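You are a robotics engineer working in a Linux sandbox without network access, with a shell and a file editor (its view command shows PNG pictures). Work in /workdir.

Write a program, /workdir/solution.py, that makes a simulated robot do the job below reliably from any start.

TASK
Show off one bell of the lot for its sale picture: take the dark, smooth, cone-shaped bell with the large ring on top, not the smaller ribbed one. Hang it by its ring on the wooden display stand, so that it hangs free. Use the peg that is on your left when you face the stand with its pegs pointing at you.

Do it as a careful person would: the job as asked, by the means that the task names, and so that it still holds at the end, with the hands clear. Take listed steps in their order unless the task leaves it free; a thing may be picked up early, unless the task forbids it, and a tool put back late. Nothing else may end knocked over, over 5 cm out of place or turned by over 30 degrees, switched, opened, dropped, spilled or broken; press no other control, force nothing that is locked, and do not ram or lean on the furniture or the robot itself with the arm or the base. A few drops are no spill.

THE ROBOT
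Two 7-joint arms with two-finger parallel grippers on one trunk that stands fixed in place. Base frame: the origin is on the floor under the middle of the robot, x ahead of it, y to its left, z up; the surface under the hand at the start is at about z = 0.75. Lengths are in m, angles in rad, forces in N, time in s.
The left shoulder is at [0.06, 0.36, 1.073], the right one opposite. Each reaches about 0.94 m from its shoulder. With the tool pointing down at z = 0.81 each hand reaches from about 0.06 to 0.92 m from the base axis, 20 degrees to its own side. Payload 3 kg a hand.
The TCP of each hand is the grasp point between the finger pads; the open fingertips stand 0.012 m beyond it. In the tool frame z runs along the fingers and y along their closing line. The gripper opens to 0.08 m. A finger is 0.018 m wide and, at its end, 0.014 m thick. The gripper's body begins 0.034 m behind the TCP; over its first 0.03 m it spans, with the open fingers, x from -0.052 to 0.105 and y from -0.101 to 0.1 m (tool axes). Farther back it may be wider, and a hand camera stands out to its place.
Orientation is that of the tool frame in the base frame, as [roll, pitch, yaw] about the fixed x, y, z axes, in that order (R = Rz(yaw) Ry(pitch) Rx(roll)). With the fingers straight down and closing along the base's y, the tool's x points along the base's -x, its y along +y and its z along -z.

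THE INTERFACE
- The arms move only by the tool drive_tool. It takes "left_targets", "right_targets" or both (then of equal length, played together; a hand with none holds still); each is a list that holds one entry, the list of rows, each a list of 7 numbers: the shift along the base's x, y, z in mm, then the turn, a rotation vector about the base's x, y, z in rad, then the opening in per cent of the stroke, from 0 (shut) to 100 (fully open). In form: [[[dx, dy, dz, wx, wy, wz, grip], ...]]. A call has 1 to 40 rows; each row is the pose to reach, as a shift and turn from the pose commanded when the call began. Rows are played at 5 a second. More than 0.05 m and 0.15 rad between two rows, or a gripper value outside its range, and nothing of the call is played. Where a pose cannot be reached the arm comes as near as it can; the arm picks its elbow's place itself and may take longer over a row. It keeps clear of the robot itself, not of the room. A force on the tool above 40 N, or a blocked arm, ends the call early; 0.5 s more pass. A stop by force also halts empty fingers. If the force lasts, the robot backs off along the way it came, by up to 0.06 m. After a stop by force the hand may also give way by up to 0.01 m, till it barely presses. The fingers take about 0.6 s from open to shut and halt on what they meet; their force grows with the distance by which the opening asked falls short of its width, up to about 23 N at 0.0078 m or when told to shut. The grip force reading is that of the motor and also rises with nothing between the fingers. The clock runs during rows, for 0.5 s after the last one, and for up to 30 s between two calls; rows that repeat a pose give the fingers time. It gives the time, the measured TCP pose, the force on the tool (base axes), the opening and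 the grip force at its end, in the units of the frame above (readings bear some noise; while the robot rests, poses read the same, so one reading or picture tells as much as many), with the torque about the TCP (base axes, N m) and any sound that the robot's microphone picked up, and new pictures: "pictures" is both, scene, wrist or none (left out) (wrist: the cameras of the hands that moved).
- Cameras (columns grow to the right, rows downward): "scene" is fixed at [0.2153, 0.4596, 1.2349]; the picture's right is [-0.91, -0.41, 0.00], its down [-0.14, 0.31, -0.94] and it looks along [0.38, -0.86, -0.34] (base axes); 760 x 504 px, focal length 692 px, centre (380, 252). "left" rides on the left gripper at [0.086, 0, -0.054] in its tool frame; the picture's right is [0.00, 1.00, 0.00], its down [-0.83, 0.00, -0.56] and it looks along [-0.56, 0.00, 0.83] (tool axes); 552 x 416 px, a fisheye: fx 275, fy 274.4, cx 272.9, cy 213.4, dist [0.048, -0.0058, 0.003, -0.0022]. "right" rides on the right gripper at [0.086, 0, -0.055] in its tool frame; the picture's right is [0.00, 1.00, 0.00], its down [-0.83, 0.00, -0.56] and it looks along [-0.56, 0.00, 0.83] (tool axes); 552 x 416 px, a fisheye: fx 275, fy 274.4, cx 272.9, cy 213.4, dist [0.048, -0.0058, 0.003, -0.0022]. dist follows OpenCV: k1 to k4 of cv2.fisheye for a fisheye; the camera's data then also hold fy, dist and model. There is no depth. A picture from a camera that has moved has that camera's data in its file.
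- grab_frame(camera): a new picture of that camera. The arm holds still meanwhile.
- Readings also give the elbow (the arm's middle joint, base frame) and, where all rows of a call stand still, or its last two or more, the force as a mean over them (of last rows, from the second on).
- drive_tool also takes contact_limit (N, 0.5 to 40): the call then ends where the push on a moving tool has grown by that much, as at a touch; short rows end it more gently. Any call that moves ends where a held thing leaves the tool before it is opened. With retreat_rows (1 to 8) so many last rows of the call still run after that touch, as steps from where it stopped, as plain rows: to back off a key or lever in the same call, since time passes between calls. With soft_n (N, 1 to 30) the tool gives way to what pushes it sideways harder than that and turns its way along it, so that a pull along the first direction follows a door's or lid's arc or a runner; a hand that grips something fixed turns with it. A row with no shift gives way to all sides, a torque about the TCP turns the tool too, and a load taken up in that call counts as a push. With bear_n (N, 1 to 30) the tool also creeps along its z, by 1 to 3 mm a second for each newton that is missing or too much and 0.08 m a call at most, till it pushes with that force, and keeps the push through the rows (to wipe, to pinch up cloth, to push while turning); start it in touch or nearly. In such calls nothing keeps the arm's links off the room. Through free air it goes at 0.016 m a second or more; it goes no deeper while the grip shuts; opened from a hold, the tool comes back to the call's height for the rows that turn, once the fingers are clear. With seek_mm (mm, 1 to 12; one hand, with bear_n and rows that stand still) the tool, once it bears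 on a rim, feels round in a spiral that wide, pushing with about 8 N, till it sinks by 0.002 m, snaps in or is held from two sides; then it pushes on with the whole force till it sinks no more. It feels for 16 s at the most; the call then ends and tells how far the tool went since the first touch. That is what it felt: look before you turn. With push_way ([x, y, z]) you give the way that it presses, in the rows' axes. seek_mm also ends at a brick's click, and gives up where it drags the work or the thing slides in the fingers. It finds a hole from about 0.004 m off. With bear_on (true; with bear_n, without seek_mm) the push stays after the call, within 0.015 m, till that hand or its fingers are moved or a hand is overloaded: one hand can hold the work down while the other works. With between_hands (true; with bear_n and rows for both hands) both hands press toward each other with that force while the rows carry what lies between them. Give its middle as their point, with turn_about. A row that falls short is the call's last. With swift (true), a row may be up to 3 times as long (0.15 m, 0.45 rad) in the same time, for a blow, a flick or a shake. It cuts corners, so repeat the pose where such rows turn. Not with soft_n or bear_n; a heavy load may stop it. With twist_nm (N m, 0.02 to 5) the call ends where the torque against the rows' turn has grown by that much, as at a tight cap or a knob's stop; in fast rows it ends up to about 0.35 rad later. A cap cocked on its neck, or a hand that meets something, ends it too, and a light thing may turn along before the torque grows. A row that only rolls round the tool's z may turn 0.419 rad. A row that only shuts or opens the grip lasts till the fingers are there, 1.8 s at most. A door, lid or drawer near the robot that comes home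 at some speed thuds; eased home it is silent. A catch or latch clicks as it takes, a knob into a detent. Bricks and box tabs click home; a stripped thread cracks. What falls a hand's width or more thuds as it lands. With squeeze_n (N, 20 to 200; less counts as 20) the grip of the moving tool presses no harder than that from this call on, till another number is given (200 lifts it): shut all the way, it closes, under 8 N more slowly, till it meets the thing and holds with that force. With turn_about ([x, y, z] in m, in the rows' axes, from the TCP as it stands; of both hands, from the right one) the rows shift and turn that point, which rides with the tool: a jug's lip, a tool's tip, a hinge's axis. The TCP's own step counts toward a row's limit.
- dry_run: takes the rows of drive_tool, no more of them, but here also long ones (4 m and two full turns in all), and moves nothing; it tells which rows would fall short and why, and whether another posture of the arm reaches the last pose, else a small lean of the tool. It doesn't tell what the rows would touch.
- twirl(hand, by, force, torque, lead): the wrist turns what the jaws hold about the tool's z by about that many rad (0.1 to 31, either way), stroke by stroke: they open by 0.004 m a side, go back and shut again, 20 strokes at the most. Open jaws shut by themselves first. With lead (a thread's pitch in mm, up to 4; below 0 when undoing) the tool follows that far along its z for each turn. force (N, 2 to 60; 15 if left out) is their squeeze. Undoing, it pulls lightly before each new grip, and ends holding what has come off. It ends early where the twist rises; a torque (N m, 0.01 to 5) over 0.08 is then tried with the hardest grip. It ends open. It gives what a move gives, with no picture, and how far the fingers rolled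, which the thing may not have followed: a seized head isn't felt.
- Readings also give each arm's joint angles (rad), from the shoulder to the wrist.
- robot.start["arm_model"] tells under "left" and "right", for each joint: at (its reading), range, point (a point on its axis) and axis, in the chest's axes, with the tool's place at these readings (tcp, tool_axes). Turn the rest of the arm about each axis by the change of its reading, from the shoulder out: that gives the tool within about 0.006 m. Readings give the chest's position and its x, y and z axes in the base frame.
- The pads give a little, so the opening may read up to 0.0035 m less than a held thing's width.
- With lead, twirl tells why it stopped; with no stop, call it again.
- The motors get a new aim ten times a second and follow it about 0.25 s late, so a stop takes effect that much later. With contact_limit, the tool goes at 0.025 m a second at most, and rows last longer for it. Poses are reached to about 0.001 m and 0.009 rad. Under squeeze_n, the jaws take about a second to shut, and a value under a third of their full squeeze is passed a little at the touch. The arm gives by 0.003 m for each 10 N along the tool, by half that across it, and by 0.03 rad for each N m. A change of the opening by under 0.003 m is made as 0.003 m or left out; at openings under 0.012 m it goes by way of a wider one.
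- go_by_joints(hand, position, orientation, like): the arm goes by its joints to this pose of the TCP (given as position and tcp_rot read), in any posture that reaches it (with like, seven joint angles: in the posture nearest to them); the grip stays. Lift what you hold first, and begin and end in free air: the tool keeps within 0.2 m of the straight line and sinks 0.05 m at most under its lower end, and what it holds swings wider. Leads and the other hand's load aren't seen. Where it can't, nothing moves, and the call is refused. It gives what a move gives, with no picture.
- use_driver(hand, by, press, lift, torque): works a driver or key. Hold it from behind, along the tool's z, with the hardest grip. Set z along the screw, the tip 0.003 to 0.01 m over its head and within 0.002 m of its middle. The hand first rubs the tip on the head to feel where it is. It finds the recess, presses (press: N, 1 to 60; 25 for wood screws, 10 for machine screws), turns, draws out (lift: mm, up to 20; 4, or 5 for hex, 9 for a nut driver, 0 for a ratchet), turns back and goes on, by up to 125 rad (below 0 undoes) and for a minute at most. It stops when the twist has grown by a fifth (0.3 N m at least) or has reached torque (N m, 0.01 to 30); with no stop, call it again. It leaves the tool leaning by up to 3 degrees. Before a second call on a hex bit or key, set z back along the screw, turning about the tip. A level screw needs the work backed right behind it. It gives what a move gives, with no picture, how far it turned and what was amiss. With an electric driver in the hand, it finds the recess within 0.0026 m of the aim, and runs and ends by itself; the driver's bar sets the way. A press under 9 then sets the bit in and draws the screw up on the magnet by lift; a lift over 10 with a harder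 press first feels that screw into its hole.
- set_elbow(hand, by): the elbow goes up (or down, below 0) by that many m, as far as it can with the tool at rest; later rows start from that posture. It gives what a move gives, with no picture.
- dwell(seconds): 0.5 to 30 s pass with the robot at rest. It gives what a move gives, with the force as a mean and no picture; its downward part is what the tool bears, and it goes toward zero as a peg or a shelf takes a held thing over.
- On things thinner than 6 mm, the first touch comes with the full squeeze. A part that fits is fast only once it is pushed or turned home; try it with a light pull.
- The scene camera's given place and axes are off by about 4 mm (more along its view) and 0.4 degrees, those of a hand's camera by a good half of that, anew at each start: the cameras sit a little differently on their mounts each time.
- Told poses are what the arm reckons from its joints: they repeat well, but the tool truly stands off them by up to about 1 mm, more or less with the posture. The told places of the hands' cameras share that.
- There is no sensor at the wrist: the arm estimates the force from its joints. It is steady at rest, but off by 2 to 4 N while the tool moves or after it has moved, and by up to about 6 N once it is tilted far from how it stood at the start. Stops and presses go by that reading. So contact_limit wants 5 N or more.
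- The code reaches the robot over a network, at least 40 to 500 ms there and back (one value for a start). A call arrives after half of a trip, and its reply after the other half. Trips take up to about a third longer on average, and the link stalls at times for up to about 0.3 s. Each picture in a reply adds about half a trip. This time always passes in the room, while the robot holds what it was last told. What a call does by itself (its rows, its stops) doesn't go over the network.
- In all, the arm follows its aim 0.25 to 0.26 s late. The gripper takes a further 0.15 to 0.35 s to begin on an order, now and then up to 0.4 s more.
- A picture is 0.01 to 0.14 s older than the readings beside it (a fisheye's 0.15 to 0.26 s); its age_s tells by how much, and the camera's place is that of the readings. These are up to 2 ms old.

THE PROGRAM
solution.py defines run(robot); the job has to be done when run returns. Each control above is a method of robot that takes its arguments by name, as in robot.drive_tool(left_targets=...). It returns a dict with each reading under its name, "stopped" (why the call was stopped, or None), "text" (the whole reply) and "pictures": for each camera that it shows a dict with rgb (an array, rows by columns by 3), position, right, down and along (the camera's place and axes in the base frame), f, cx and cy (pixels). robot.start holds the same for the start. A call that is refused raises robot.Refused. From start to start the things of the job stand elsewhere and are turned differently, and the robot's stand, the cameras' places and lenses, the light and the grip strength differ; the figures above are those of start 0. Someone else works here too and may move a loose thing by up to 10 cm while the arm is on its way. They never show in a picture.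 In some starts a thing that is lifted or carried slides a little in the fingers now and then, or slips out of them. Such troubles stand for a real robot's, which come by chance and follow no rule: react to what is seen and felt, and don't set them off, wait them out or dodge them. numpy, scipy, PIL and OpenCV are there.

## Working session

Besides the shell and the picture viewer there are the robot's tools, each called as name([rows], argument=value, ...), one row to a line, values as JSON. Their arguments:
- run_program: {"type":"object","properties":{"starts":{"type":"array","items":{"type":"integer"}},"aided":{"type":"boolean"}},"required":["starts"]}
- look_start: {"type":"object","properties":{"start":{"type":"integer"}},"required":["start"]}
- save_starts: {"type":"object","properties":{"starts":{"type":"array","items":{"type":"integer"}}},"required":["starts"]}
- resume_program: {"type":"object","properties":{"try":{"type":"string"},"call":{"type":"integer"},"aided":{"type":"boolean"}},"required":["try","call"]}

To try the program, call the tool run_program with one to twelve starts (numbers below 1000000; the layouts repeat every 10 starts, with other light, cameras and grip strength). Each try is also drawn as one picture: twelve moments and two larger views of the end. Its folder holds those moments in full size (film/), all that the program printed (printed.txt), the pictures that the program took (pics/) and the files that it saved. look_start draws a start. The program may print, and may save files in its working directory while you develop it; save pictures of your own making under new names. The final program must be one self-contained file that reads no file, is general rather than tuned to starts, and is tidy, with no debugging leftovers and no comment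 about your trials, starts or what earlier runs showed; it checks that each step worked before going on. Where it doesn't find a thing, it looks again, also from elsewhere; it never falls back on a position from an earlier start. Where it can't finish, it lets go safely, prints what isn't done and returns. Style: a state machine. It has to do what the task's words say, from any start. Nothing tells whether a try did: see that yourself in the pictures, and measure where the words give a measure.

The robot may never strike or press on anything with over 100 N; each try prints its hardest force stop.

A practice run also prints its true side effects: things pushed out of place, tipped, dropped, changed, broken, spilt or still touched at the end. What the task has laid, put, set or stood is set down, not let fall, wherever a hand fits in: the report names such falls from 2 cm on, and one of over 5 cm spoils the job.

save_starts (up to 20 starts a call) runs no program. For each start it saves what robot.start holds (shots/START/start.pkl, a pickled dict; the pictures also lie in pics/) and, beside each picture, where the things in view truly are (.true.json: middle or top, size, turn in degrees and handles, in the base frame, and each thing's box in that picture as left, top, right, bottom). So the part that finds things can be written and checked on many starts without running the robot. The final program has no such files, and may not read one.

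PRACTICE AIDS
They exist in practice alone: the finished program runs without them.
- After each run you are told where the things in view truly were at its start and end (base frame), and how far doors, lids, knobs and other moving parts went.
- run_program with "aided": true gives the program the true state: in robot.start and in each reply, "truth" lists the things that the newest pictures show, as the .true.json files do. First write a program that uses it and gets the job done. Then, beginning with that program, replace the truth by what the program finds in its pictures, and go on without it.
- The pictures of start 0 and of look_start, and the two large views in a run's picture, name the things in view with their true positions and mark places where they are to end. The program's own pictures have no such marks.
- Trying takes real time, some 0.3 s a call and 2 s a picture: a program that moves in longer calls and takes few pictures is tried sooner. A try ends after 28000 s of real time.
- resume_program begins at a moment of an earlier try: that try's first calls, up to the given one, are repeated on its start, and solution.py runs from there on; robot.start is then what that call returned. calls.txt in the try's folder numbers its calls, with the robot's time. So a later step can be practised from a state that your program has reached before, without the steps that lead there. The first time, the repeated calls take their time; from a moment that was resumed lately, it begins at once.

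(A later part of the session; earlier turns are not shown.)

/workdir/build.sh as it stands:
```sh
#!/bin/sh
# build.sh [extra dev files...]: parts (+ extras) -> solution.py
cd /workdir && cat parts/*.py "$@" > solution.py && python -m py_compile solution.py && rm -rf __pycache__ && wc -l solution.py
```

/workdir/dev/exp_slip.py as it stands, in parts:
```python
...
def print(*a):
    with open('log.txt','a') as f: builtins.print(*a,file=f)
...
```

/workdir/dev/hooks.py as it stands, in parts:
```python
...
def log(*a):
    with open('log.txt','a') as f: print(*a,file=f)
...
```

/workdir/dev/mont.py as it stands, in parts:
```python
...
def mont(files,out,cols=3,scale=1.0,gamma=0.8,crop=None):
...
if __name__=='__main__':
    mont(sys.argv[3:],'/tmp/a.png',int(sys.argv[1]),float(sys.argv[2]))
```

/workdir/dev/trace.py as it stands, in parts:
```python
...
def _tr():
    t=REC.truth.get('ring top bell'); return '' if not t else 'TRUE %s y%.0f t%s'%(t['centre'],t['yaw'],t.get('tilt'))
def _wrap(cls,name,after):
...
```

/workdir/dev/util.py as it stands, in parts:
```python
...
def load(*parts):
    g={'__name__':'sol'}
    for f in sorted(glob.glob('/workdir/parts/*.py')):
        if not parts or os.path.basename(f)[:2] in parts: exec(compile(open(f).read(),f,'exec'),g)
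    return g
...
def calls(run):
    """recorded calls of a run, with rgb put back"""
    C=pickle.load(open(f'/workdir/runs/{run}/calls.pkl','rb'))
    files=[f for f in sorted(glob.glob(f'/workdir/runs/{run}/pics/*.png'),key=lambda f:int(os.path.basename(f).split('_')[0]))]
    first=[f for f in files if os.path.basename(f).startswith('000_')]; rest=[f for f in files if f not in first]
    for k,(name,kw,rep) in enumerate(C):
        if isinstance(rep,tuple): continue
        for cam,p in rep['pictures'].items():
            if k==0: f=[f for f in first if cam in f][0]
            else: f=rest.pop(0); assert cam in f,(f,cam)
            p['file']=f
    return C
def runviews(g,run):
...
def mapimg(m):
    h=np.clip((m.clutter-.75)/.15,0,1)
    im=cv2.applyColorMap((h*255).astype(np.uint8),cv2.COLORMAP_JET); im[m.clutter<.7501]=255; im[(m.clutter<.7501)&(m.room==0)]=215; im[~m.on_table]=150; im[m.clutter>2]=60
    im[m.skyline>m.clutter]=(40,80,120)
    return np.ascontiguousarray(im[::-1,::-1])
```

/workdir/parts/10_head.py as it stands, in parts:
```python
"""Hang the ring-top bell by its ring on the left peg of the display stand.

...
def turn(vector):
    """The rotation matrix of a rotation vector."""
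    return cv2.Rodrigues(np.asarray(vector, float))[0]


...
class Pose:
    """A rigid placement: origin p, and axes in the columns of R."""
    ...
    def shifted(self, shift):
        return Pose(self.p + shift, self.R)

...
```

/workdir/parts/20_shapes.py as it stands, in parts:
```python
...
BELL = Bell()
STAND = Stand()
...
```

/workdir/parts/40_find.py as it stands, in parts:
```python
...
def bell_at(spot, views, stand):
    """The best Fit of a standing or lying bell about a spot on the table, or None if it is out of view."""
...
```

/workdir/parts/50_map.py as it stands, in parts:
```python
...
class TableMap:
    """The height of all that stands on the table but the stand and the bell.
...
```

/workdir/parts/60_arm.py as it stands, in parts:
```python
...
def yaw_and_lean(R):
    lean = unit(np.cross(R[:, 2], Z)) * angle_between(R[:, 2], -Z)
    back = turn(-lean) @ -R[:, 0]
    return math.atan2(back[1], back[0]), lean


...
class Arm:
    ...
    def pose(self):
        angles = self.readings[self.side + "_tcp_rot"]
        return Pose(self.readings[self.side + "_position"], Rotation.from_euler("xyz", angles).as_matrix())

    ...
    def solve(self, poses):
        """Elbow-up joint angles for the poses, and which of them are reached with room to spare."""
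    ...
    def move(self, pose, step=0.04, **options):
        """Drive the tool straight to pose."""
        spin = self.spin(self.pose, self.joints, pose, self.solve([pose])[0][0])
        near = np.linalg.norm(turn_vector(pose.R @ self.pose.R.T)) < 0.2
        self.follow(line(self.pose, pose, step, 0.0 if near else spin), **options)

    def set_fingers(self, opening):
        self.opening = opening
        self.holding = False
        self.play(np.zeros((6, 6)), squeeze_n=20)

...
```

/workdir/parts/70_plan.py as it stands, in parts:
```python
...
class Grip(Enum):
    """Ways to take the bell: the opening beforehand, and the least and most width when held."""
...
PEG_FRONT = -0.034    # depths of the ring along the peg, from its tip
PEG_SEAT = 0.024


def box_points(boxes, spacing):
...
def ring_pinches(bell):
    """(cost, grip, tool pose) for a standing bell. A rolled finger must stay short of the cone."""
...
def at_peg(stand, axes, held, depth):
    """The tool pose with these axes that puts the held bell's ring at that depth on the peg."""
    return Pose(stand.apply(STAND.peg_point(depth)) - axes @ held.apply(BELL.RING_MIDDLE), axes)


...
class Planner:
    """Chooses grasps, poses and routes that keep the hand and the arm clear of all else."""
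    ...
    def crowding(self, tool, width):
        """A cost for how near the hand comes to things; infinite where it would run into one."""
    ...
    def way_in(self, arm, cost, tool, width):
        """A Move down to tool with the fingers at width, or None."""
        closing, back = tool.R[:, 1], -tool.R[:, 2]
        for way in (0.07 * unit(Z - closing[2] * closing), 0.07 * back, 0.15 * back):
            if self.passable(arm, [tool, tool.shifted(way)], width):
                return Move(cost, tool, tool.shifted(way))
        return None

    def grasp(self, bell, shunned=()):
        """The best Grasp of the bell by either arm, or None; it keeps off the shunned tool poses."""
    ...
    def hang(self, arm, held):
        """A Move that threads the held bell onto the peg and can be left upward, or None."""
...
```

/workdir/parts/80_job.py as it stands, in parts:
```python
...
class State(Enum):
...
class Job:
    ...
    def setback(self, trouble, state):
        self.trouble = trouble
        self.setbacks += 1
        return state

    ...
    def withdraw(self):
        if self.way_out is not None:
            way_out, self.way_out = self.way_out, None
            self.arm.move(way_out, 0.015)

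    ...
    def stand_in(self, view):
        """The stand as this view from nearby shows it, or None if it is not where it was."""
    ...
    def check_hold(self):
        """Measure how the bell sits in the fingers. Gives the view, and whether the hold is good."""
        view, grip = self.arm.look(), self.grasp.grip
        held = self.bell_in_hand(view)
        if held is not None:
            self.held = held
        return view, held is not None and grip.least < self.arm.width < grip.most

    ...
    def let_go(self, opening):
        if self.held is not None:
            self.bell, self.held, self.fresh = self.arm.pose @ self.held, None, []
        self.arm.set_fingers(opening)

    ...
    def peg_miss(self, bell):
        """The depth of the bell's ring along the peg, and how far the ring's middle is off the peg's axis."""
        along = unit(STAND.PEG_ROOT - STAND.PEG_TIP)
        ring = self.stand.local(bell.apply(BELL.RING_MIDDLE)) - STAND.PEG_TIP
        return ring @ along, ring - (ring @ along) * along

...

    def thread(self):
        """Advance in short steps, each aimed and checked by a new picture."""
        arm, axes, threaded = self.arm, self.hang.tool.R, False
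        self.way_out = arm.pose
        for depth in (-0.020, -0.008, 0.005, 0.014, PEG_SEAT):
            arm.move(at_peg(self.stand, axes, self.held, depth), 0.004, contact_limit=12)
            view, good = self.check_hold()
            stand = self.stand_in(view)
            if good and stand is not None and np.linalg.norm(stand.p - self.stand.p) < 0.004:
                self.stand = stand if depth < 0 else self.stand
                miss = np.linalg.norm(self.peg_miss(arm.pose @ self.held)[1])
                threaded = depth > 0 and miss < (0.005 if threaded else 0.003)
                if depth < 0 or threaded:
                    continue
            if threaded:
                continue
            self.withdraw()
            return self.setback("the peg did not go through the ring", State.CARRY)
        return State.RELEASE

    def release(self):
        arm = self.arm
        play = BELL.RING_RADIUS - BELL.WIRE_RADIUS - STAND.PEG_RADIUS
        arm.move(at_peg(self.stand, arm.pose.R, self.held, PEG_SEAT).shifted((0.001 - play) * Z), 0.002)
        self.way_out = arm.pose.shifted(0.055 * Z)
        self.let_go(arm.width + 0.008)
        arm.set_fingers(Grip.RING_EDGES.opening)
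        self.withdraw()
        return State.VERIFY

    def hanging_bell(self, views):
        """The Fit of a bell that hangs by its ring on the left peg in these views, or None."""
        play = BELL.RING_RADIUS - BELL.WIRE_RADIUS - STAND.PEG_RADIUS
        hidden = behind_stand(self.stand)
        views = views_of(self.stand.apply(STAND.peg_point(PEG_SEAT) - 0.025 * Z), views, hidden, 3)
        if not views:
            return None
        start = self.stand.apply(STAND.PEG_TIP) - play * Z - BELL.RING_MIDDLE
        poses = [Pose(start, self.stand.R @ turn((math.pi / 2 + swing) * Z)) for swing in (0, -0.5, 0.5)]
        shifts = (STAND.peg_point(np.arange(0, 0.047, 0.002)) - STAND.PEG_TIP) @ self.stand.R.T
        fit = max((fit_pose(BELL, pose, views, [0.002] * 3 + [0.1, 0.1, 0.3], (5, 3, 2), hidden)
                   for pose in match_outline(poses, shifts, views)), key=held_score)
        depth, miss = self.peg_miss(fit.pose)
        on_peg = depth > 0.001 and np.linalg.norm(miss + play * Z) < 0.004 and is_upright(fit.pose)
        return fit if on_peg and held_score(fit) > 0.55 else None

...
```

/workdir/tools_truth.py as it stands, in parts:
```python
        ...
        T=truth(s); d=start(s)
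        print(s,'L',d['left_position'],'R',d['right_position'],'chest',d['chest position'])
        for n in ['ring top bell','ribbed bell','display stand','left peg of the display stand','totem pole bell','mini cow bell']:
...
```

```bash
cd /workdir && cat dev/mont.py; ls runs/010_start8/pics | tail -20; python - <<'E'
import sys; sys.path.insert(0,'dev')
from util import *
C=calls('010_start8')
for k,(n,kw,r) in enumerate(C):
    if k>=56:
        t=[t for t in r.get('truth',[]) or [] if t['name'] in('ring top bell','display stand')]
        print(k,n,r.get('left_position'),r.get('left_grip_width'),r.get('left_force'),r.get('stopped'),[(x['centre'],x['yaw'],x.get('tilt')) for x in t], r['text'][-200:].replace('\n',' ') if 'sound' in r['text'] else '')
ims=[]
for k in (55,57,59,61,67):
    f=C[k][2]['pictures']['left']['file']; im=cv2.imread(f)[150:400,150:400]; ims.append(cv2.resize(((im/255)**.6*255).astype(np.uint8),None,fx=1.6,fy=1.6,interpolation=cv2.INTER_CUBIC))
ims.append(ims[0]*0)
cv2.imwrite('/tmp/a.png',np.vstack([np.hstack(ims[:3]),np.hstack(ims[3:])]))
E
```

```text
import sys,cv2,numpy as np,os
def mont(files,out,cols=3,scale=1.0,gamma=0.8,crop=None):
    ims=[]
    for f in files:
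        i=cv2.imread(f) if isinstance(f,str) else f
        if crop: i=i[crop[1]:crop[3],crop[0]:crop[2]]
        i=(255*(i/255.)**gamma).astype(np.uint8)
        i=cv2.resize(i,None,fx=scale,fy=scale,interpolation=cv2.INTER_CUBIC if scale>1 else cv2.INTER_AREA)
        if isinstance(f,str): cv2.putText(i,os.path.basename(f)[:-4],(5,18),0,0.55,(0,0,255),1)
        ims.append(i)
    H=max(i.shape[0] for i in ims); W=max(i.shape[1] for i in ims)
    ims=[cv2.copyMakeBorder(i,0,H-i.shape[0],0,W-i.shape[1],0) for i in ims]
    while len(ims)%cols: ims.append(np.zeros_like(ims[0]))
    cv2.imwrite(out,np.vstack([np.hstack(ims[k:k+cols]) for k in range(0,len(ims),cols)]))
if __name__=='__main__':
    mont(sys.argv[3:],'/tmp/a.png',int(sys.argv[1]),float(sys.argv[2]))
051_left.json
051_left.png
053_left.json
053_left.png
057_left.json
057_left.png
064_left.json
064_left.png
066_left.json
066_left.png
068_left.json
068_left.png
071_left.json
071_left.png
073_left.json
073_left.png
075_left.json
075_left.png
083_left.json
083_left.png
56 drive_tool [0.5284, -0.0632, 0.9378] 0.0139 [0.2, 0.2, -0.2] None [([0.529, -0.063, 0.924], 75.0, 1), ([0.532, -0.117, 0.849], -107.0, 0)] 
57 grab_frame None None None None [([0.529, -0.063, 0.924], 75.0, 1), ([0.532, -0.117, 0.849], -107.0, 0)] 
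58 drive_tool [0.5363, -0.0655, 0.9369] 0.0139 [-0.2, 0.5, -0.3] None [([0.537, -0.066, 0.924], 75.0, 1), ([0.532, -0.117, 0.849], -107.0, 0)] 
59 grab_frame None None None None [([0.537, -0.066, 0.923], 75.0, 1), ([0.532, -0.117, 0.849], -107.0, 0)] 
60 drive_tool [0.546, -0.0695, 0.9365] 0.0081 [-1.7, 0.7, 0.2] None [([0.539, -0.068, 0.923], 24.0, 2), ([0.529, -0.118, 0.849], -109.0, 0)] 
61 grab_frame None None None None [([0.539, -0.068, 0.923], 24.0, 2), ([0.529, -0.118, 0.849], -109.0, 0)] 
62 drive_tool [0.5527, -0.07, 0.9362] 0.0081 [-2.1, 0.3, 6.9] None [([0.546, -0.069, 0.923], 25.0, 2), ([0.536, -0.119, 0.849], -109.0, 0)] 
63 drive_tool [0.5528, -0.0698, 0.9363] 0.016 [-0.4, -0.1, 0.3] None [([0.546, -0.069, 0.922], 29.0, 2), ([0.536, -0.118, 0.849], -109.0, 0)] 
64 drive_tool [0.5528, -0.0698, 0.9362] 0.036 [-0.4, -0.5, 0.5] None [([0.546, -0.069, 0.922], 29.0, 2), ([0.536, -0.118, 0.849], -109.0, 0)] 
65 drive_tool [0.5533, -0.0695, 0.9883] 0.036 [-0.1, 1.0, -0.8] None [([0.546, -0.069, 0.922], 29.0, 2), ([0.536, -0.118, 0.849], -109.0, 0)] 
66 dwell [0.5533, -0.0696, 0.9882] 0.036 [0.0, 1.1, -0.9] None [([0.546, -0.069, 0.922], 29.0, 2), ([0.536, -0.118, 0.849], -109.0, 0)] 
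67 grab_frame None None None None [([0.546, -0.069, 0.922], 29.0, 2), ([0.536, -0.118, 0.849], -109.0, 0)] 
68 drive_tool [0.3597, 0.4502, 1.1203] 0.036 [-0.2, -0.6, 1.2] None [([0.546, -0.069, 0.922], 29.0, 2)] 
```

View /tmp/a.png

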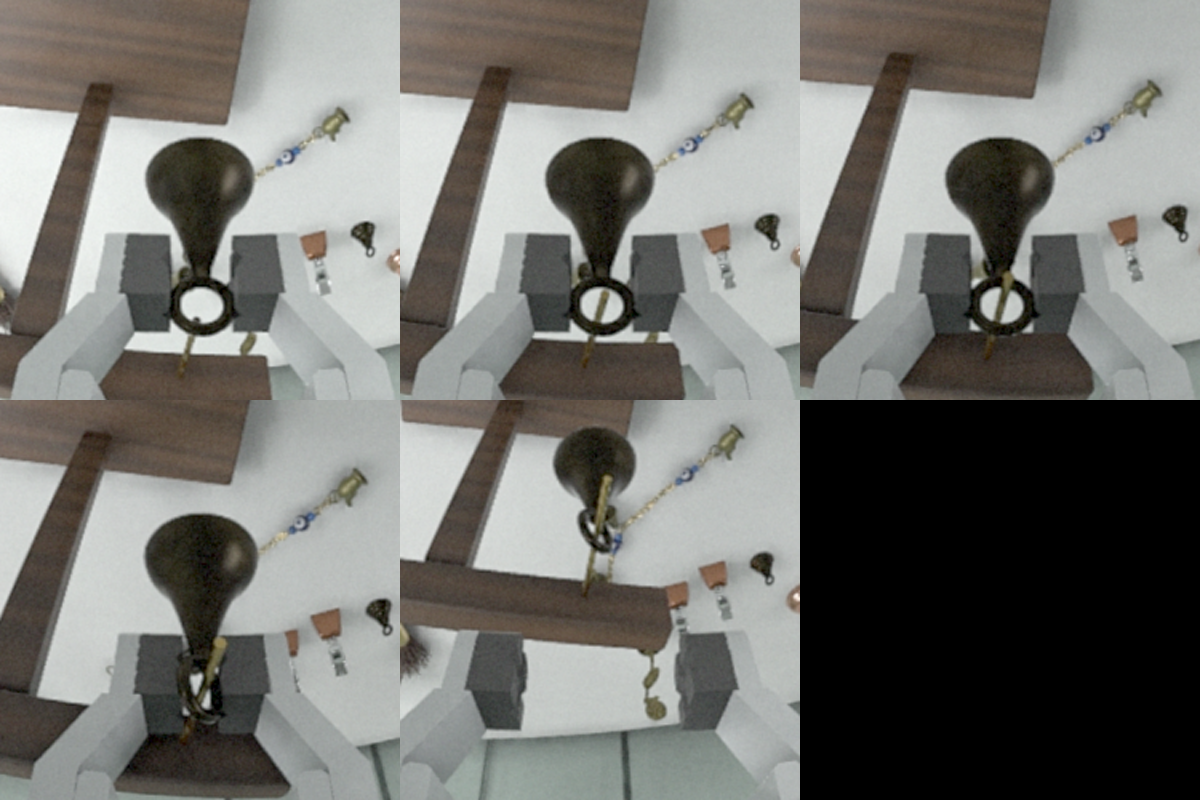

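```bash
cd /workdir && python - <<'E'
p='parts/80_job.py'; s=open(p).read()
a=s.index("    def thread(self):"); b=s.index("    def hanging_bell(")
s=s[:a]+'''    def thread(self):
        """Advance in short steps, each aimed and checked by a new picture."""
        arm, axes, threaded = self.arm, self.hang.tool.R, False
        self.way_out = arm.pose
        for depth in (-0.023, -0.013, 0.006, 0.015, PEG_SEAT):
            arm.move(at_peg(self.stand, axes, self.held, depth), 0.004, contact_limit=12)
            view, good = self.check_hold()
            if depth > 0 and arm.width < Grip.RING_EDGES.least:
                return State.RELEASE    # the twisted ring jams the peg: any move would drag the stand
            stand = self.stand_in(view)
            steady = good and stand is not None and np.linalg.norm(stand.p - self.stand.p) < 0.004
            if steady and depth < 0:
                self.stand = stand
            elif steady and np.linalg.norm(self.peg_miss(arm.pose @ self.held)[1]) < (0.005 if threaded else 0.003):
                threaded = True
            elif threaded:
                return State.RELEASE
            else:
                self.withdraw()
                return self.setback("the peg did not go through the ring", State.CARRY)
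        arm.move(at_peg(self.stand, axes, self.held, PEG_SEAT).shifted((0.001 - RING_PLAY) * Z), 0.002)
        return State.RELEASE

    def release(self):
        self.way_out = self.arm.pose.shifted(0.055 * Z)
        self.let_go(0.022)
        self.arm.set_fingers(Grip.RING_EDGES.opening)
        self.withdraw()
        return State.VERIFY

'''+s[b:]
s=s.replace("        play = BELL.RING_RADIUS - BELL.WIRE_RADIUS - STAND.PEG_RADIUS\n","").replace("play * Z","RING_PLAY * Z")
open(p,'w').write(s)
p='parts/70_plan.py'; s=open(p).read()
s=s.replace("PEG_SEAT = 0.024\n","PEG_SEAT = 0.024\nRING_PLAY = BELL.RING_RADIUS - BELL.WIRE_RADIUS - STAND.PEG_RADIUS\n")
open(p,'w').write(s)
E
./build.sh dev/hooks.py dev/trace.py
cat > dev/sl.sh <<'E'
#!/bin/sh
# short log
for d in "$@"; do echo "== $d"; grep -v -e "check_hold good=True" -e "plan ==>" -e "search ==> PLAN" -e "survey ==>" -e "carry ==> THREAD" -e "release ==>" -e "peg moved" $d/log.txt | sed -e 's/ (\([0-9.]*\)s)$//' -e 's/; the commanded pose is now the measured one//' | cut -c1-190; done
E
chmod +x dev/sl.sh
```

```text
1661 solution.py
```

run_program(starts=[1,2,3,4,5], aided=true)

```text
start 1: the program ran to its end; ended at 115 s after 67 calls; force stops 0; side effects: none; picture: runs/011_start1/film.png
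truly, at the start (base frame, m): ring top bell middle [0.902, 0.158, 0.774], turned 83.0 degrees; left peg of the display stand top [0.578, -0.152, 0.939], turned 114.0 degrees; tiny string bell middle [0.613, 0.155, 0.761], turned to 0.1 degrees (shut 0.0, open 360.0); small string bell middle [0.74, 0.215, 0.764], turned to -3.0 degrees (shut 0.0, open 360.0); postal scale middle [0.58, -0.43, 0.759], turned -90.0 degrees; tiny string bell clapper middle [0.6, 0.161, 0.755], turned to 0.1 degrees (shut -26.0, open 26.0); brass turtle middle [0.583, 0.361, 0.757], turned -50.0 degrees; ball can lid middle [0.729, 0.585, 0.957], turned -55.0 degrees; postal scale tare button middle [0.494, -0.485, 0.769], slid to -0.0 (shut 0.0, open 0.002); display stand middle [0.556, -0.107, 0.849], turned 114.0 degrees; totem pole bell middle [0.817, 0.099, 0.802], turned -69.0 degrees; tennis ball middle [0.73, 0.583, 0.918], turned -90.0 degrees; makeup brush middle [0.74, -0.32, 0.766], turned -10.0 degrees; medium string bell middle [0.856, 0.258, 0.765], turned to -0.1 degrees (shut 0.0, open 360.0); mini cow bell clip jaw middle [0.754, 0.001, 0.793], turned to -0.0 degrees (shut 0.0, open 32.0); ribbed bell middle [0.755, 0.047, 0.766], turned -42.0 degrees
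truly, at the end (base frame, m): ring top bell middle [0.576, -0.153, 0.922], turned 115.0 degrees; left peg of the display stand top [0.577, -0.152, 0.939], turned 114.0 degrees; postal scale tare button middle [0.494, -0.485, 0.769], slid to -0.0 (shut 0.0, open 0.002); pen middle [0.515, -0.575, 0.755], turned -30.0 degrees; postal scale middle [0.58, -0.43, 0.759], turned -90.0 degrees; large poly bag middle [0.562, 0.494, 0.752]; brass turtle middle [0.583, 0.361, 0.757], turned -50.0 degrees; tennis ball middle [0.73, 0.583, 0.918], turned -90.0 degrees
truly, parts that move: tiny string bell turns from 0 (shut) to 360 (open) degrees: 0.1 at the start, 0.1 to 0.1 on the way, 0.1 at the end; small string bell turns from 0 (shut) to 360 (open) degrees: -3 at the start, -3 to -3 on the way, -3 at the end; tiny string bell clapper turns from -26 (shut) to 26 (open) degrees: 0.1 at the start, 0.1 to 0.1 on the way, 0.1 at the end; postal scale tare button slides from 0 (shut) to 2 (open) mm: -0 at the start, -0 to -0 on the way, -0 at the end; medium string bell turns from 0 (shut) to 360 (open) degrees: -0.1 at the start, -0.1 to -0.1 on the way, -0.1 at the end; mini cow bell clip jaw turns from 0 (shut) to 32 (open) degrees: -0 at the start, -0 to -0 on the way, -0 at the end; small chain bell turns from 0 (shut) to 360 (open) degrees: -0.2 at the start, -0.2 to -0.2 on the way, -0.2 at the end; mini cow bell clip jaw turns from 0 (shut) to 32 (open) degrees: -0 at the start, -0 to -0 on the way, -0 at the end
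The bell hangs by its ring on the left peg.

start 2: the program ran to its end; ended at 157 s after 89 calls; force stops 0; side effects: none; picture: runs/011_start2/film.png
truly, at the start (base frame, m): ring top bell middle [0.743, 0.054, 0.774], turned 94.0 degrees; left peg of the display stand top [0.434, -0.011, 0.939], turned 47.0 degrees; ball can lid middle [0.729, 0.535, 0.957], turned -55.0 degrees; brass turtle middle [0.583, 0.311, 0.757], turned -50.0 degrees; tennis ball middle [0.73, 0.533, 0.918], turned -90.0 degrees; small string bell middle [0.74, 0.165, 0.764], turned to -3.0 degrees (shut 0.0, open 360.0); small chain bell middle [0.676, -0.131, 0.756], turned to -0.2 degrees (shut 0.0, open 360.0); tiny string bell middle [0.613, 0.104, 0.761], turned to 0.1 degrees (shut 0.0, open 360.0); medium chain bell middle [0.75, -0.153, 0.757], turned to -1.3 degrees (shut 0.0, open 360.0); mini cow bell clip jaw middle [0.772, -0.086, 0.793], turned to -0.0 degrees (shut 0.0, open 32.0); bead chain middle [0.792, -0.227, 0.758], turned -90.0 degrees; large chain bell middle [0.783, -0.176, 0.759], turned to 0.3 degrees (shut 0.0, open 360.0); iron frog figurine middle [0.698, 0.44, 0.767], turned -120.0 degrees; makeup brush middle [0.74, -0.37, 0.766], turned -10.0 degrees; mini cow bell clip middle [0.777, -0.085, 0.787], turned to -0.6 degrees (shut -55.0, open 55.0); tennis ball can middle [0.729, 0.535, 0.854], turned -55.0 degrees
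truly, at the end (base frame, m): ring top bell middle [0.432, -0.009, 0.921], turned -131.0 degrees; left peg of the display stand top [0.434, -0.011, 0.939], turned 47.0 degrees; postal scale tare button middle [0.494, -0.535, 0.769], slid to -0.0 (shut 0.0, open 0.002); ball can lid middle [0.729, 0.535, 0.957], turned -55.0 degrees; large poly bag middle [0.563, 0.444, 0.752]; postal scale middle [0.58, -0.48, 0.759], turned -90.0 degrees; tennis ball middle [0.73, 0.533, 0.918], turned -90.0 degrees; pen middle [0.515, -0.625, 0.755], turned -30.0 degrees; brass turtle middle [0.583, 0.311, 0.757], turned -50.0 degrees
truly, parts that move: small string bell turns from 0 (shut) to 360 (open) degrees: -3 at the start, -3 to -3 on the way, -3 at the end; small chain bell turns from 0 (shut) to 360 (open) degrees: -0.2 at the start, -0.2 to -0.2 on the way, -0.2 at the end; tiny string bell turns from 0 (shut) to 360 (open) degrees: 0.1 at the start, 0.1 to 0.1 on the way, 0.1 at the end; medium chain bell turns from 0 (shut) to 360 (open) degrees: -1.3 at the start, -1.3 to -1.3 on the way, -1.3 at the end; mini cow bell clip jaw turns from 0 (shut) to 32 (open) degrees: -0 at the start, -0 to -0 on the way, -0 at the end; large chain bell turns from 0 (shut) to 360 (open) degrees: 0.3 at the start, 0.3 to 0.3 on the way, 0.3 at the end; mini cow bell clip turns from -55 (shut) to 55 (open) degrees: -0.6 at the start, -0.6 to -0.6 on the way, -0.6 at the end; mini cow bell clip jaw turns from 0 (shut) to 32 (open) degrees: -0 at the start, -0 to -0 on the way, -0 at the end
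The bell hangs by its ring on the left peg.

start 3: the program ran to its end; ended at 310 s after 144 calls; force stops 0; side effects: none; picture: runs/011_start3/film.png
truly, at the start (base frame, m): ring top bell middle [0.843, 0.142, 0.774], turned 69.0 degrees; left peg of the display stand top [0.504, 0.054, 0.939], turned -24.0 degrees; ball can lid middle [0.729, 0.535, 0.957], turned -55.0 degrees; small chain bell middle [0.676, -0.131, 0.756], turned to -0.2 degrees (shut 0.0, open 360.0); medium chain bell middle [0.75, -0.153, 0.757], turned to -1.3 degrees (shut 0.0, open 360.0); tennis ball middle [0.73, 0.533, 0.918], turned -90.0 degrees; makeup brush middle [0.74, -0.37, 0.766], turned -10.0 degrees; bead chain middle [0.792, -0.227, 0.758], turned -90.0 degrees; large chain bell middle [0.783, -0.176, 0.759], turned to 0.3 degrees (shut 0.0, open 360.0); mini cow bell clip jaw middle [0.772, -0.086, 0.793], turned to -0.0 degrees (shut 0.0, open 32.0); mini cow bell clip middle [0.777, -0.085, 0.787], turned to -0.6 degrees (shut -55.0, open 55.0); postal scale middle [0.58, -0.48, 0.759], turned -90.0 degrees; brass turtle middle [0.583, 0.311, 0.757], turned -50.0 degrees; mini cow bell clip jaw middle [0.754, -0.049, 0.793], turned to -0.0 degrees (shut 0.0, open 32.0); flower handle bell middle [0.819, -0.118, 0.804], turned -86.0 degrees; mini cow bell clip middle [0.759, -0.048, 0.787], turned to -0.6 degrees (shut -55.0, open 55.0)
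truly, at the end (base frame, m): ring top bell middle [0.504, 0.055, 0.922], turned 147.0 degrees; left peg of the display stand top [0.503, 0.054, 0.939], turned -24.0 degrees; postal scale tare button middle [0.494, -0.535, 0.769], slid to -0.0 (shut 0.0, open 0.002); ball can lid middle [0.729, 0.535, 0.957], turned -55.0 degrees; large poly bag middle [0.563, 0.444, 0.752]; postal scale middle [0.58, -0.48, 0.759], turned -90.0 degrees; tennis ball middle [0.73, 0.533, 0.918], turned -90.0 degrees; pen middle [0.515, -0.625, 0.755], turned -30.0 degrees; brass turtle middle [0.583, 0.311, 0.757], turned -50.0 degrees
truly, parts that move: small chain bell turns from 0 (shut) to 360 (open) degrees: -0.2 at the start, -0.2 to -0.2 on the way, -0.2 at the end; medium chain bell turns from 0 (shut) to 360 (open) degrees: -1.3 at the start, -1.3 to -1.3 on the way, -1.3 at the end; large chain bell turns from 0 (shut) to 360 (open) degrees: 0.3 at the start, 0.3 to 0.3 on the way, 0.3 at the end; mini cow bell clip jaw turns from 0 (shut) to 32 (open) degrees: -0 at the start, -0 to -0 on the way, -0 at the end; mini cow bell clip turns from -55 (shut) to 55 (open) degrees: -0.6 at the start, -0.6 to -0.6 on the way, -0.6 at the end; mini cow bell clip jaw turns from 0 (shut) to 32 (open) degrees: -0 at the start, -0 to -0 on the way, -0 at the end; mini cow bell clip turns from -55 (shut) to 55 (open) degrees: -0.6 at the start, -0.6 to -0.6 on the way, -0.6 at the end; tiny chain bell turns from 0 (shut) to 360 (open) degrees: 0 at the start, 0 to 0 on the way, 0 at the end
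The bell hangs by its ring on the left peg.

start 4: the program ran to its end; ended at 310 s after 131 calls; force stops 0; side effects: none; picture: runs/011_start4/film.png
truly, at the start (base frame, m): ring top bell middle [0.895, 0.129, 0.774], turned -90.0 degrees; left peg of the display stand top [0.45, 0.034, 0.939], turned 41.0 degrees; small chain bell clapper middle [0.663, -0.134, 0.753], turned to 0.0 degrees (shut -26.0, open 26.0); brass turtle middle [0.583, 0.311, 0.757], turned -50.0 degrees; small chain bell middle [0.676, -0.131, 0.756], turned to -0.2 degrees (shut 0.0, open 360.0); medium chain bell clapper middle [0.736, -0.155, 0.754], turned to 0.0 degrees (shut -25.0, open 25.0); medium chain bell middle [0.75, -0.153, 0.757], turned to -1.3 degrees (shut 0.0, open 360.0); ball can lid middle [0.729, 0.535, 0.957], turned -55.0 degrees; mini cow bell clip jaw middle [0.772, -0.086, 0.793], turned to -0.0 degrees (shut 0.0, open 32.0); bead chain middle [0.792, -0.227, 0.758], turned -90.0 degrees; large chain bell middle [0.783, -0.176, 0.759], turned to 0.3 degrees (shut 0.0, open 360.0); makeup brush middle [0.74, -0.37, 0.766], turned -10.0 degrees; mini cow bell clip middle [0.777, -0.085, 0.787], turned to -0.6 degrees (shut -55.0, open 55.0); display stand middle [0.487, 0.068, 0.849], turned 41.0 degrees; mini cow bell clip jaw middle [0.754, -0.049, 0.793], turned to -0.0 degrees (shut 0.0, open 32.0); large poly bag middle [0.563, 0.444, 0.752]
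truly, at the end (base frame, m): ring top bell middle [0.895, 0.129, 0.774], turned -90.0 degrees; left peg of the display stand top [0.45, 0.034, 0.939], turned 41.0 degrees; postal scale tare button middle [0.494, -0.535, 0.769], slid to -0.0 (shut 0.0, open 0.002); ball can lid middle [0.729, 0.535, 0.957], turned -55.0 degrees; large poly bag middle [0.563, 0.444, 0.752]; postal scale middle [0.58, -0.48, 0.759], turned -90.0 degrees; tennis ball middle [0.73, 0.533, 0.918], turned -90.0 degrees; pen middle [0.515, -0.625, 0.755], turned -30.0 degrees; brass turtle middle [0.583, 0.311, 0.757], turned -50.0 degrees
truly, parts that move: small chain bell clapper turns from -26 (shut) to 26 (open) degrees: 0 at the start, 0 to 0 on the way, 0 at the end; small chain bell turns from 0 (shut) to 360 (open) degrees: -0.2 at the start, -0.2 to -0.2 on the way, -0.2 at the end; medium chain bell clapper turns from -25 (shut) to 25 (open) degrees: 0 at the start, 0 to 0 on the way, 0 at the end; medium chain bell turns from 0 (shut) to 360 (open) degrees: -1.3 at the start, -1.3 to -1.3 on the way, -1.3 at the end; mini cow bell clip jaw turns from 0 (shut) to 32 (open) degrees: -0 at the start, -0 to -0 on the way, -0 at the end; large chain bell turns from 0 (shut) to 360 (open) degrees: 0.3 at the start, 0.3 to 0.3 on the way, 0.3 at the end; mini cow bell clip turns from -55 (shut) to 55 (open) degrees: -0.6 at the start, -0.6 to -0.6 on the way, -0.6 at the end; mini cow bell clip jaw turns from 0 (shut) to 32 (open) degrees: -0 at the start, -0 to -0 on the way, -0 at the end
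Not done: the bell does not hang on the left peg, because the hand cannot get at the bell.

start 5: the program ran to its end; ended at 149 s after 73 calls; force stops 0; side effects: none; picture: runs/011_start5/film.png
truly, at the start (base frame, m): ring top bell middle [0.867, -0.264, 0.774], turned -130.0 degrees; left peg of the display stand top [0.461, 0.012, 0.939], turned -7.0 degrees; display stand middle [0.511, 0.007, 0.849], turned -7.0 degrees; small chain bell clapper middle [0.663, -0.184, 0.753], turned to 0.0 degrees (shut -26.0, open 26.0); small chain bell middle [0.676, -0.181, 0.756], turned to -0.2 degrees (shut 0.0, open 360.0); postal scale middle [0.58, -0.53, 0.759], turned -90.0 degrees; tiny chain bell middle [0.625, -0.083, 0.756], turned to 0.0 degrees (shut 0.0, open 360.0); postal scale tare button middle [0.494, -0.585, 0.769], slid to -0.0 (shut 0.0, open 0.002)
truly, at the end (base frame, m): ring top bell middle [0.461, 0.013, 0.922], turned -4.0 degrees; left peg of the display stand top [0.461, 0.012, 0.939], turned -7.0 degrees; postal scale tare button middle [0.494, -0.585, 0.769], slid to -0.0 (shut 0.0, open 0.002); ball can lid middle [0.729, 0.485, 0.957], turned -55.0 degrees; large poly bag middle [0.562, 0.394, 0.752]; tennis ball middle [0.73, 0.483, 0.918], turned -90.0 degrees; postal scale middle [0.58, -0.53, 0.759], turned -90.0 degrees; brass fish middle [0.569, 0.563, 0.757], turned -70.0 degrees; poly bag with a brass fish middle [0.571, 0.564, 0.755]
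truly, parts that move: small chain bell clapper turns from -26 (shut) to 26 (open) degrees: 0 at the start, 0 to 0 on the way, 0 at the end; small chain bell turns from 0 (shut) to 360 (open) degrees: -0.2 at the start, -0.2 to -0.2 on the way, -0.2 at the end; tiny chain bell turns from 0 (shut) to 360 (open) degrees: 0 at the start, 0 to 0 on the way, 0 at the end; postal scale tare button slides from 0 (shut) to 2 (open) mm: -0 at the start, -0 to -0 on the way, -0 at the end; tiny string bell turns from 0 (shut) to 360 (open) degrees: 0.1 at the start, 0.1 to 0.1 on the way, 0.1 at the end; mini cow bell clip jaw turns from 0 (shut) to 32 (open) degrees: -0 at the start, -0 to -0 on the way, -0 at the end; mini cow bell clip turns from -55 (shut) to 55 (open) degrees: -0.6 at the start, -0.6 to -0.6 on the way, -0.6 at the end; mini cow bell clip jaw turns from 0 (shut) to 32 (open) degrees: -0 at the start, -0 to -0 on the way, -0 at the end
The bell hangs by its ring on the left peg.
```

```bash
cd /workdir && dev/sl.sh runs/011_start[1235]; head -12 runs/011_start4/log.txt
```

```text
== runs/011_start1
[28] calibrate left stand [ 555.7 -106.9  750. ] tilt 0 mount [ 2.1  1.2 -1.  -1.9 -2.1  2.9]
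[34] inspect rough 0.89 -> 0.97 [0.97 1.   0.96] [902.  157.6 748.7] tilt 1
[34] grasp left RING_EDGES HANG cost 1.50 pick 1.34 pitch -24 roll 0 yaw -180 in [ 0.   -0.    0.07]
[47] take ==> CARRY t=79 left w=0.0140 TRUE [0.902, 0.159, 0.844] y83 t0
[60] thread ==> RELEASE t=97 left w=0.0140 TRUE [0.573, -0.154, 0.923] y114 t15
[65] hanging_bell 0.99 [0.99 1.   1.  ] depth 26.5 miss [ 0.2 -0.1 -1.2]
[65] verify ==> DONE t=106 left w=0.0360 TRUE [0.576, -0.153, 0.922] y115 t2
[67] finish DONE
== runs/011_start2
[27] calibrate left stand [466.5  26.7 750. ] tilt 0 mount [-0.5 -0.3  0.1 -3.9 -0.6 -0.6]
[33] inspect rough 0.94 -> 0.90 [0.83 1.   0.91] [742.7  54.  748.8] tilt 0
[33] grasp left RING_EDGES HANG cost 0.56 pick 0.55 pitch 10 roll -0 yaw 12 in [ 0.   -0.    0.07]
[40] setback the bell kept moving away
[40] take ==> SEARCH t=71 left w=0.0360 TRUE [0.675, 0.009, 0.774] y95 t0
[52] inspect rough 0.90 -> 0.93 [0.89 1.   0.86] [674.5   8.6 748.6] tilt 0
[52] grasp left RING_EDGES HANG cost 0.27 pick 0.27 pitch -0 roll -0 yaw 4 in [ 0.   -0.    0.07]
[66] take ==> CARRY t=118 left w=0.0139 TRUE [0.677, 0.009, 0.845] y95 t0
[81] thread ==> RELEASE t=138 left w=0.0139 TRUE [0.433, -0.01, 0.921] y-131 t1
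[86] hanging_bell 0.99 [0.98 1.   1.  ] depth 26.5 miss [-0.1 -0.1 -1.3]
[86] verify ==> DONE t=147 left w=0.0360 TRUE [0.432, -0.009, 0.921] y-131 t1
[89] finish DONE
== runs/011_start3
[26] calibrate left stand [550.1  34.3 750. ] tilt 0 mount [-0.2 -1.2 -1.1  2.2 -2.2 -4. ]
[32] inspect rough 0.97 -> 0.99 [0.98 1.   1.  ] [842.8 141.3 749.4] tilt 0
[32] grasp left RING_EDGES HANG cost 2.33 pick 2.06 pitch 25 roll -12 yaw -39 in [-0.01 -0.01  0.07]
[38] setback the bell kept moving away
[38] take ==> SEARCH t=72 left w=0.0360 TRUE [0.807, 0.106, 0.774] y68 t0
[50] inspect rough 0.92 -> 0.94 [0.94 0.99 0.88] [806.5 105.8 749.2] tilt 0
[50] grasp left RING_EDGES HANG cost 1.16 pick 1.03 pitch -20 roll 0 yaw 148 in [-0.   -0.    0.07]
[64] take ==> CARRY t=123 left w=0.0136 TRUE [0.806, 0.105, 0.843] y68 t1
  [66] STOP stopped in row 16 (left hand): the held thing left the tool
[66] carry raised Blocked: stopped in row 16 (left hand): the held thing left the tool
[66] setback stopped in row 16 (left hand): the held thing left the tool
[67] check_hold good=False ring [ 2.6  0.4 -4.2] rim [-10.7  -0.4  31. ] axis [ 0.36  0.02 -0.93] hole [-0.92  0.17 -0.35] w 0.0088
[67] recover ==> SET_DOWN t=131 left w=0.0088 TRUE [0.667, 0.162, 0.778] y26 t24
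[68] set_down raised Dropped: the bell slipped out of the fingers
[70] recover ==> SEARCH t=142 left w=0.0360 TRUE [0.679, 0.169, 0.774] y32 t0
[83] calibrate right stand [551.   34.7 750. ] tilt 0 mount [ 0.1 -1.1 -0.7  2.7  1.8  1.3]
[89] inspect rough 0.83 -> 0.18 [0.2  0.12 0.18] [ 830.  -121.9  749.4] tilt 1
[96] inspect rough 0.74 -> 0.39 [0.39 0.34 0.51] [ 814.2 -116.5  750.6] tilt 2
[111] inspect rough 0.97 -> 0.95 [0.93 1.   0.9 ] [678.7 168.5 749.1] tilt 0
[111] grasp left RING_EDGES HANG cost 0.12 pick 0.12 pitch -0 roll -0 yaw -57 in [-0.   -0.    0.07]
[124] take ==> CARRY t=277 left w=0.0140 TRUE [0.679, 0.169, 0.845] y32 t1
[138] thread ==> RELEASE t=296 left w=0.0136 TRUE [0.504, 0.055, 0.922] y147 t1
[143] hanging_bell 0.98 [0.97 1.   0.98] depth 26.4 miss [-0.4 -0.2 -2.1]
[143] verify ==> DONE t=304 left w=0.0357 TRUE [0.504, 0.055, 0.922] y147 t1
[144] finish DONE
== runs/011_start5
[26] calibrate left stand [512.    6.8 750. ] tilt 0 mount [-1.1 -2.5 -0.3 -0.2 -4.   1.9]
[33] calibrate right stand [509.6   7.  750. ] tilt 0 mount [ 0.7  3.2 -0.7 -1.8  1.6  0.8]
[39] inspect rough 1.00 -> 0.90 [0.93 0.96 0.76] [ 865.2 -263.5  748.9] tilt 1
[39] grasp right RING_EDGES HANG cost 0.58 pick 0.57 pitch 9 roll 1 yaw -34 in [-0.01  0.01  0.07]
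[52] take ==> CARRY t=111 right w=0.0141 TRUE [0.858, -0.258, 0.844] y-130 t1
[66] thread ==> RELEASE t=132 right w=0.0137 TRUE [0.461, 0.013, 0.922] y-4 t0
[71] hanging_bell 0.98 [0.98 1.   0.96] depth 25.5 miss [-0.1 -0.1 -1.3]
[71] verify ==> DONE t=141 right w=0.0359 TRUE [0.461, 0.013, 0.922] y-4 t0
[73] finish DONE
[27] calibrate left stand [485.8  68.4 750. ] tilt 0 mount [ 0.6 -0.1 -0.2  1.8 -1.8  1. ] (1.9s)
[27] survey ==> SEARCH t=38 left w=0.0801 TRUE [0.895, 0.129, 0.774] y-90 t0 (2.7s)
[33] inspect rough 0.95 -> 0.98 [0.97 1.   0.99] [894.7 128.8 748.8] tilt 1 (0.5s)
[33] search ==> PLAN t=57 left w=0.0801 TRUE [0.895, 0.129, 0.774] y-90 t0 (3.7s)
[33] grasp None (0.4s)
[41] grasp None (0.9s)
[41] setback the hand cannot get at the bell (0.0s)
[41] plan ==> SEARCH t=76 left w=0.0801 TRUE [0.895, 0.129, 0.774] y-90 t0 (4.9s)
[55] inspect rough 0.96 -> 0.98 [0.96 1.   1.  ] [895.  128.9 748.5] tilt 1 (0.4s)
[55] search ==> PLAN t=111 left w=0.0801 TRUE [0.895, 0.129, 0.774] y-90 t0 (2.5s)
[55] grasp None (0.6s)
[62] grasp None (0.7s)
```

```bash
cd /workdir && cat > /tmp/t5.py <<'E'
import sys,time,pickle; sys.path.insert(0,'/workdir/dev')
from util import *
g=load(); globals().update({k:v for k,v in g.items() if not k.startswith('__')})
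np.set_printoptions(precision=3,suppress=True,linewidth=200)
arms,V,T=runviews(g,'011_start4'); V=[v for v in V if v.call<=41]
arms['left'].mount[:]=np.array([0.6,-0.1,-0.2,1.8,-1.8,1.])/1000
st=Pose([.4858,.0684,.75],turn(math.radians(41)*Z))
bell=bell_at(np.array([.895,.129,.75]),V[-4:],st).pose
m=TableMap(V,st,bell); P=Planner(list(arms.values()),m)
im=mapimg(m); H,W=im.shape[:2]
i=H-1-int((.895-.14)/.004); j=W-1-int((.129+.9)/.004)
im=cv2.resize(np.pad(im,((50,50),(0,0),(0,0)))[i+50-45:i+50+45,j-45:j+45],None,fx=5,fy=5,interpolation=0); cv2.circle(im,(227,227),18,(0,0,0),1)
print([ (v.call,np.round(v.tool.p,2)) for v in V[7:]])
ims=[im]+[v.file for v in V[7:12]]
mont(ims,'/tmp/a.png',3,0.8)
for n,t in T.items():
    if np.linalg.norm(np.array(t['centre'][:2])-[.895,.129])<.16 and 'clap' not in n: print(n,t['centre'],t.get('size'))
opts=[(c+P.crowding(t,gp.opening),gp,t) for c,gp,t in ring_pinches(bell)]
print(len(opts),sum(o[0]<np.inf for o in opts))
ok=arms['left'].solve([o[2] for o in opts])[1]
print('reach',ok.sum(), 'both',sum(k and o[0]<np.inf for k,o in zip(ok,opts)))
def d(t):
    u=-t.R[2]; return 'pitch %.0f roll %.0f yaw %.0f'%(np.degrees(np.arctan2(u[0],u[2])),np.degrees(np.arcsin(u[1])),np.degrees(yaw_and_lean(t.R)[0]))
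for o,k in sorted(zip(opts,ok),key=lambda a:a[0][0])[:10]: print(o[0],o[1].name,d(o[2]),k)
E
python /tmp/t5.py
```

```text
[(29, array([0.81, 0.15, 0.9 ])), (31, array([0.81, 0.15, 0.9 ])), (33, array([0.81, 0.15, 0.9 ])), (36, array([0.8 , 0.12, 0.9 ])), (38, array([0.82, 0.19, 0.98])), (41, array([0.81, 0.18, 0.97]))]
ring top bell [0.895, 0.129, 0.774] [0.029, 0.029, 0.047]Traceback (most recent call last):
  File "/tmp/t5.py", line 17, in <module>
    if np.linalg.norm(np.array(t['centre'][:2])-[.895,.129])<.16 and 'clap' not in n: print(n,t['centre'],t.get('size'))
                               ~^^^^^^^^^^
KeyError: 'centre'
```

View /tmp/a.png

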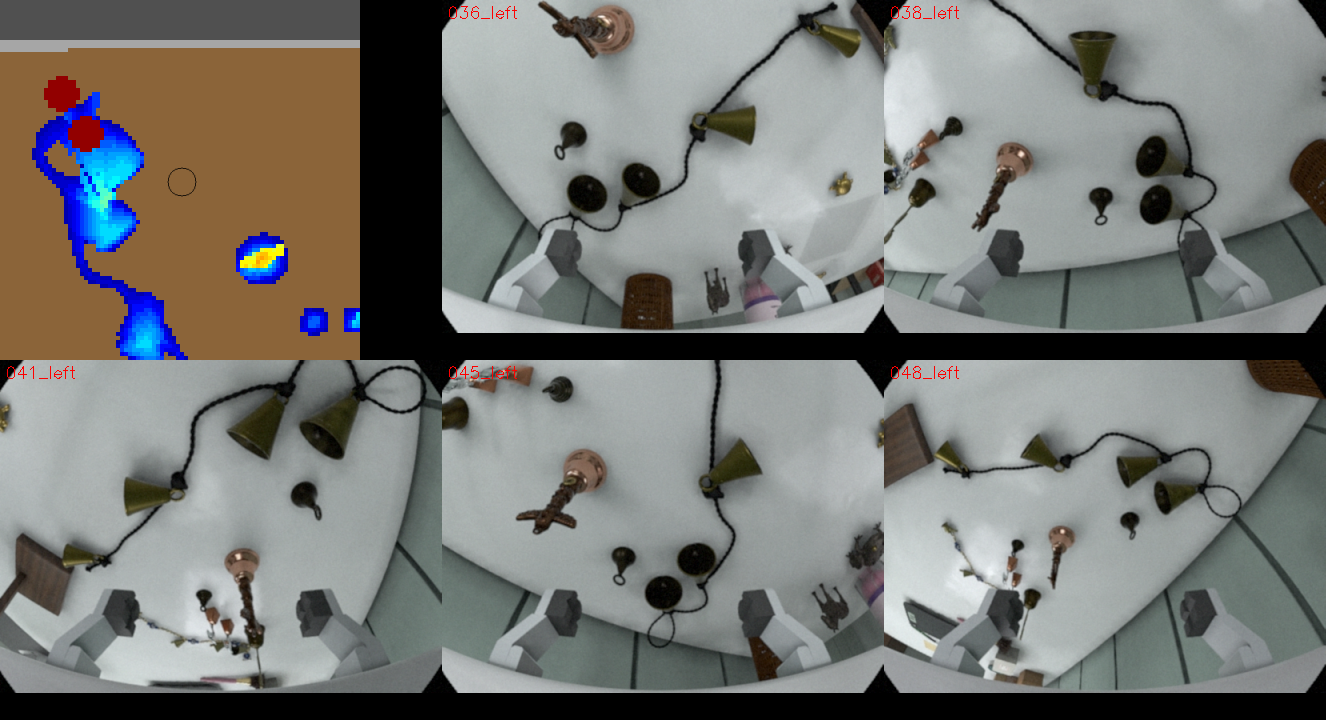

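```bash
cd /workdir && sed -i "s/    if np.linalg.norm(np.array(t\['centre'\]/    if 'centre' in t and np.linalg.norm(np.array(t['centre']/" /tmp/t5.py && cat >> /tmp/t5.py <<'E'
print('--- without phantoms')
m.clutter[(m.clutter>.9)&(m.clutter<2)&m.on_table&(np.abs(m.grid[...,1]-.2)<.1)]=.79; m.grown={}
opts=[(c+P.crowding(t,gp.opening),gp,t) for c,gp,t in ring_pinches(bell)]
print('both',sum(k and o[0]<np.inf for k,o in zip(ok,opts)))
for o,k in [a for a in sorted(zip(opts,ok),key=lambda a:a[0][0]) if a[1]][:10]: print(o[0],o[1].name,d(o[2]),k,bool(P.way_in(arms['left'],0,o[2],o[1].opening)))
print(P.grasp(bell))
E
python /tmp/t5.py
```

```text
[(29, array([0.81, 0.15, 0.9 ])), (31, array([0.81, 0.15, 0.9 ])), (33, array([0.81, 0.15, 0.9 ])), (36, array([0.8 , 0.12, 0.9 ])), (38, array([0.82, 0.19, 0.98])), (41, array([0.81, 0.18, 0.97]))]
ring top bell [0.895, 0.129, 0.774] [0.029, 0.029, 0.047]
totem pole bell [0.817, 0.049, 0.802] [0.044, 0.044, 0.104]
small string bell [0.74, 0.165, 0.764] None
medium string bell [0.856, 0.208, 0.765] None
large string bell [0.923, 0.204, 0.766] None
bell string [0.979, 0.234, 0.773] [0.046, 0.056, 0.046]
2278 340
reach 316 both 10
0.2922314049586777 RING_EDGES pitch 4 roll -12 yaw 7 False
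0.2922314049586777 RING_EDGES pitch -4 roll 12 yaw -173 False
0.32223140495867775 RING_EDGES pitch 9 roll -12 yaw 6 False
0.32223140495867775 RING_EDGES pitch -9 roll 12 yaw -174 False
0.36 RING_FACES pitch 0 roll -1 yaw 89 False
0.37 RING_FACES pitch 5 roll -1 yaw 89 False
0.37 RING_FACES pitch -5 roll -1 yaw 89 False
0.4 RING_FACES pitch 10 roll -1 yaw 89 False
0.40591836734693876 RING_FACES pitch -0 roll -1 yaw 74 False
0.41591836734693877 RING_FACES pitch 5 roll -1 yaw 74 False
--- without phantoms
both 11
1.392231404958678 RING_EDGES pitch 29 roll -0 yaw 7 True False
1.392231404958678 RING_EDGES pitch -29 roll 0 yaw -173 True False
1.453673469387755 RING_FACES pitch 20 roll -12 yaw -63 True True
1.4889256198347107 RING_EDGES pitch 29 roll -0 yaw 15 True False
1.4889256198347107 RING_EDGES pitch -29 roll 0 yaw -165 True False
1.788925619834711 RING_EDGES pitch 29 roll -0 yaw 15 True False
1.788925619834711 RING_EDGES pitch -29 roll 0 yaw -165 True False
1.883265306122449 RING_FACES pitch -30 roll -11 yaw -133 True False
2.0046938775510204 RING_FACES pitch -20 roll -12 yaw -149 True False
2.0845394345908894 RING_FACES pitch -25 roll -12 yaw -148 True False
Grasp(cost=np.float64(4.1182442187597745), arm=<sol.Arm object at 0x7f2304789550>, grip=<Grip.RING_FACES: (0.026, 0.0012, 0.017)>, move=Move(cost=np.float64(4.1182442187597745), tool=<sol.Pose object at 0x7f23043db3b0>, entry=<sol.Pose object at 0x7f2304528f50>), goal=<Goal.STAND: 2>)
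```

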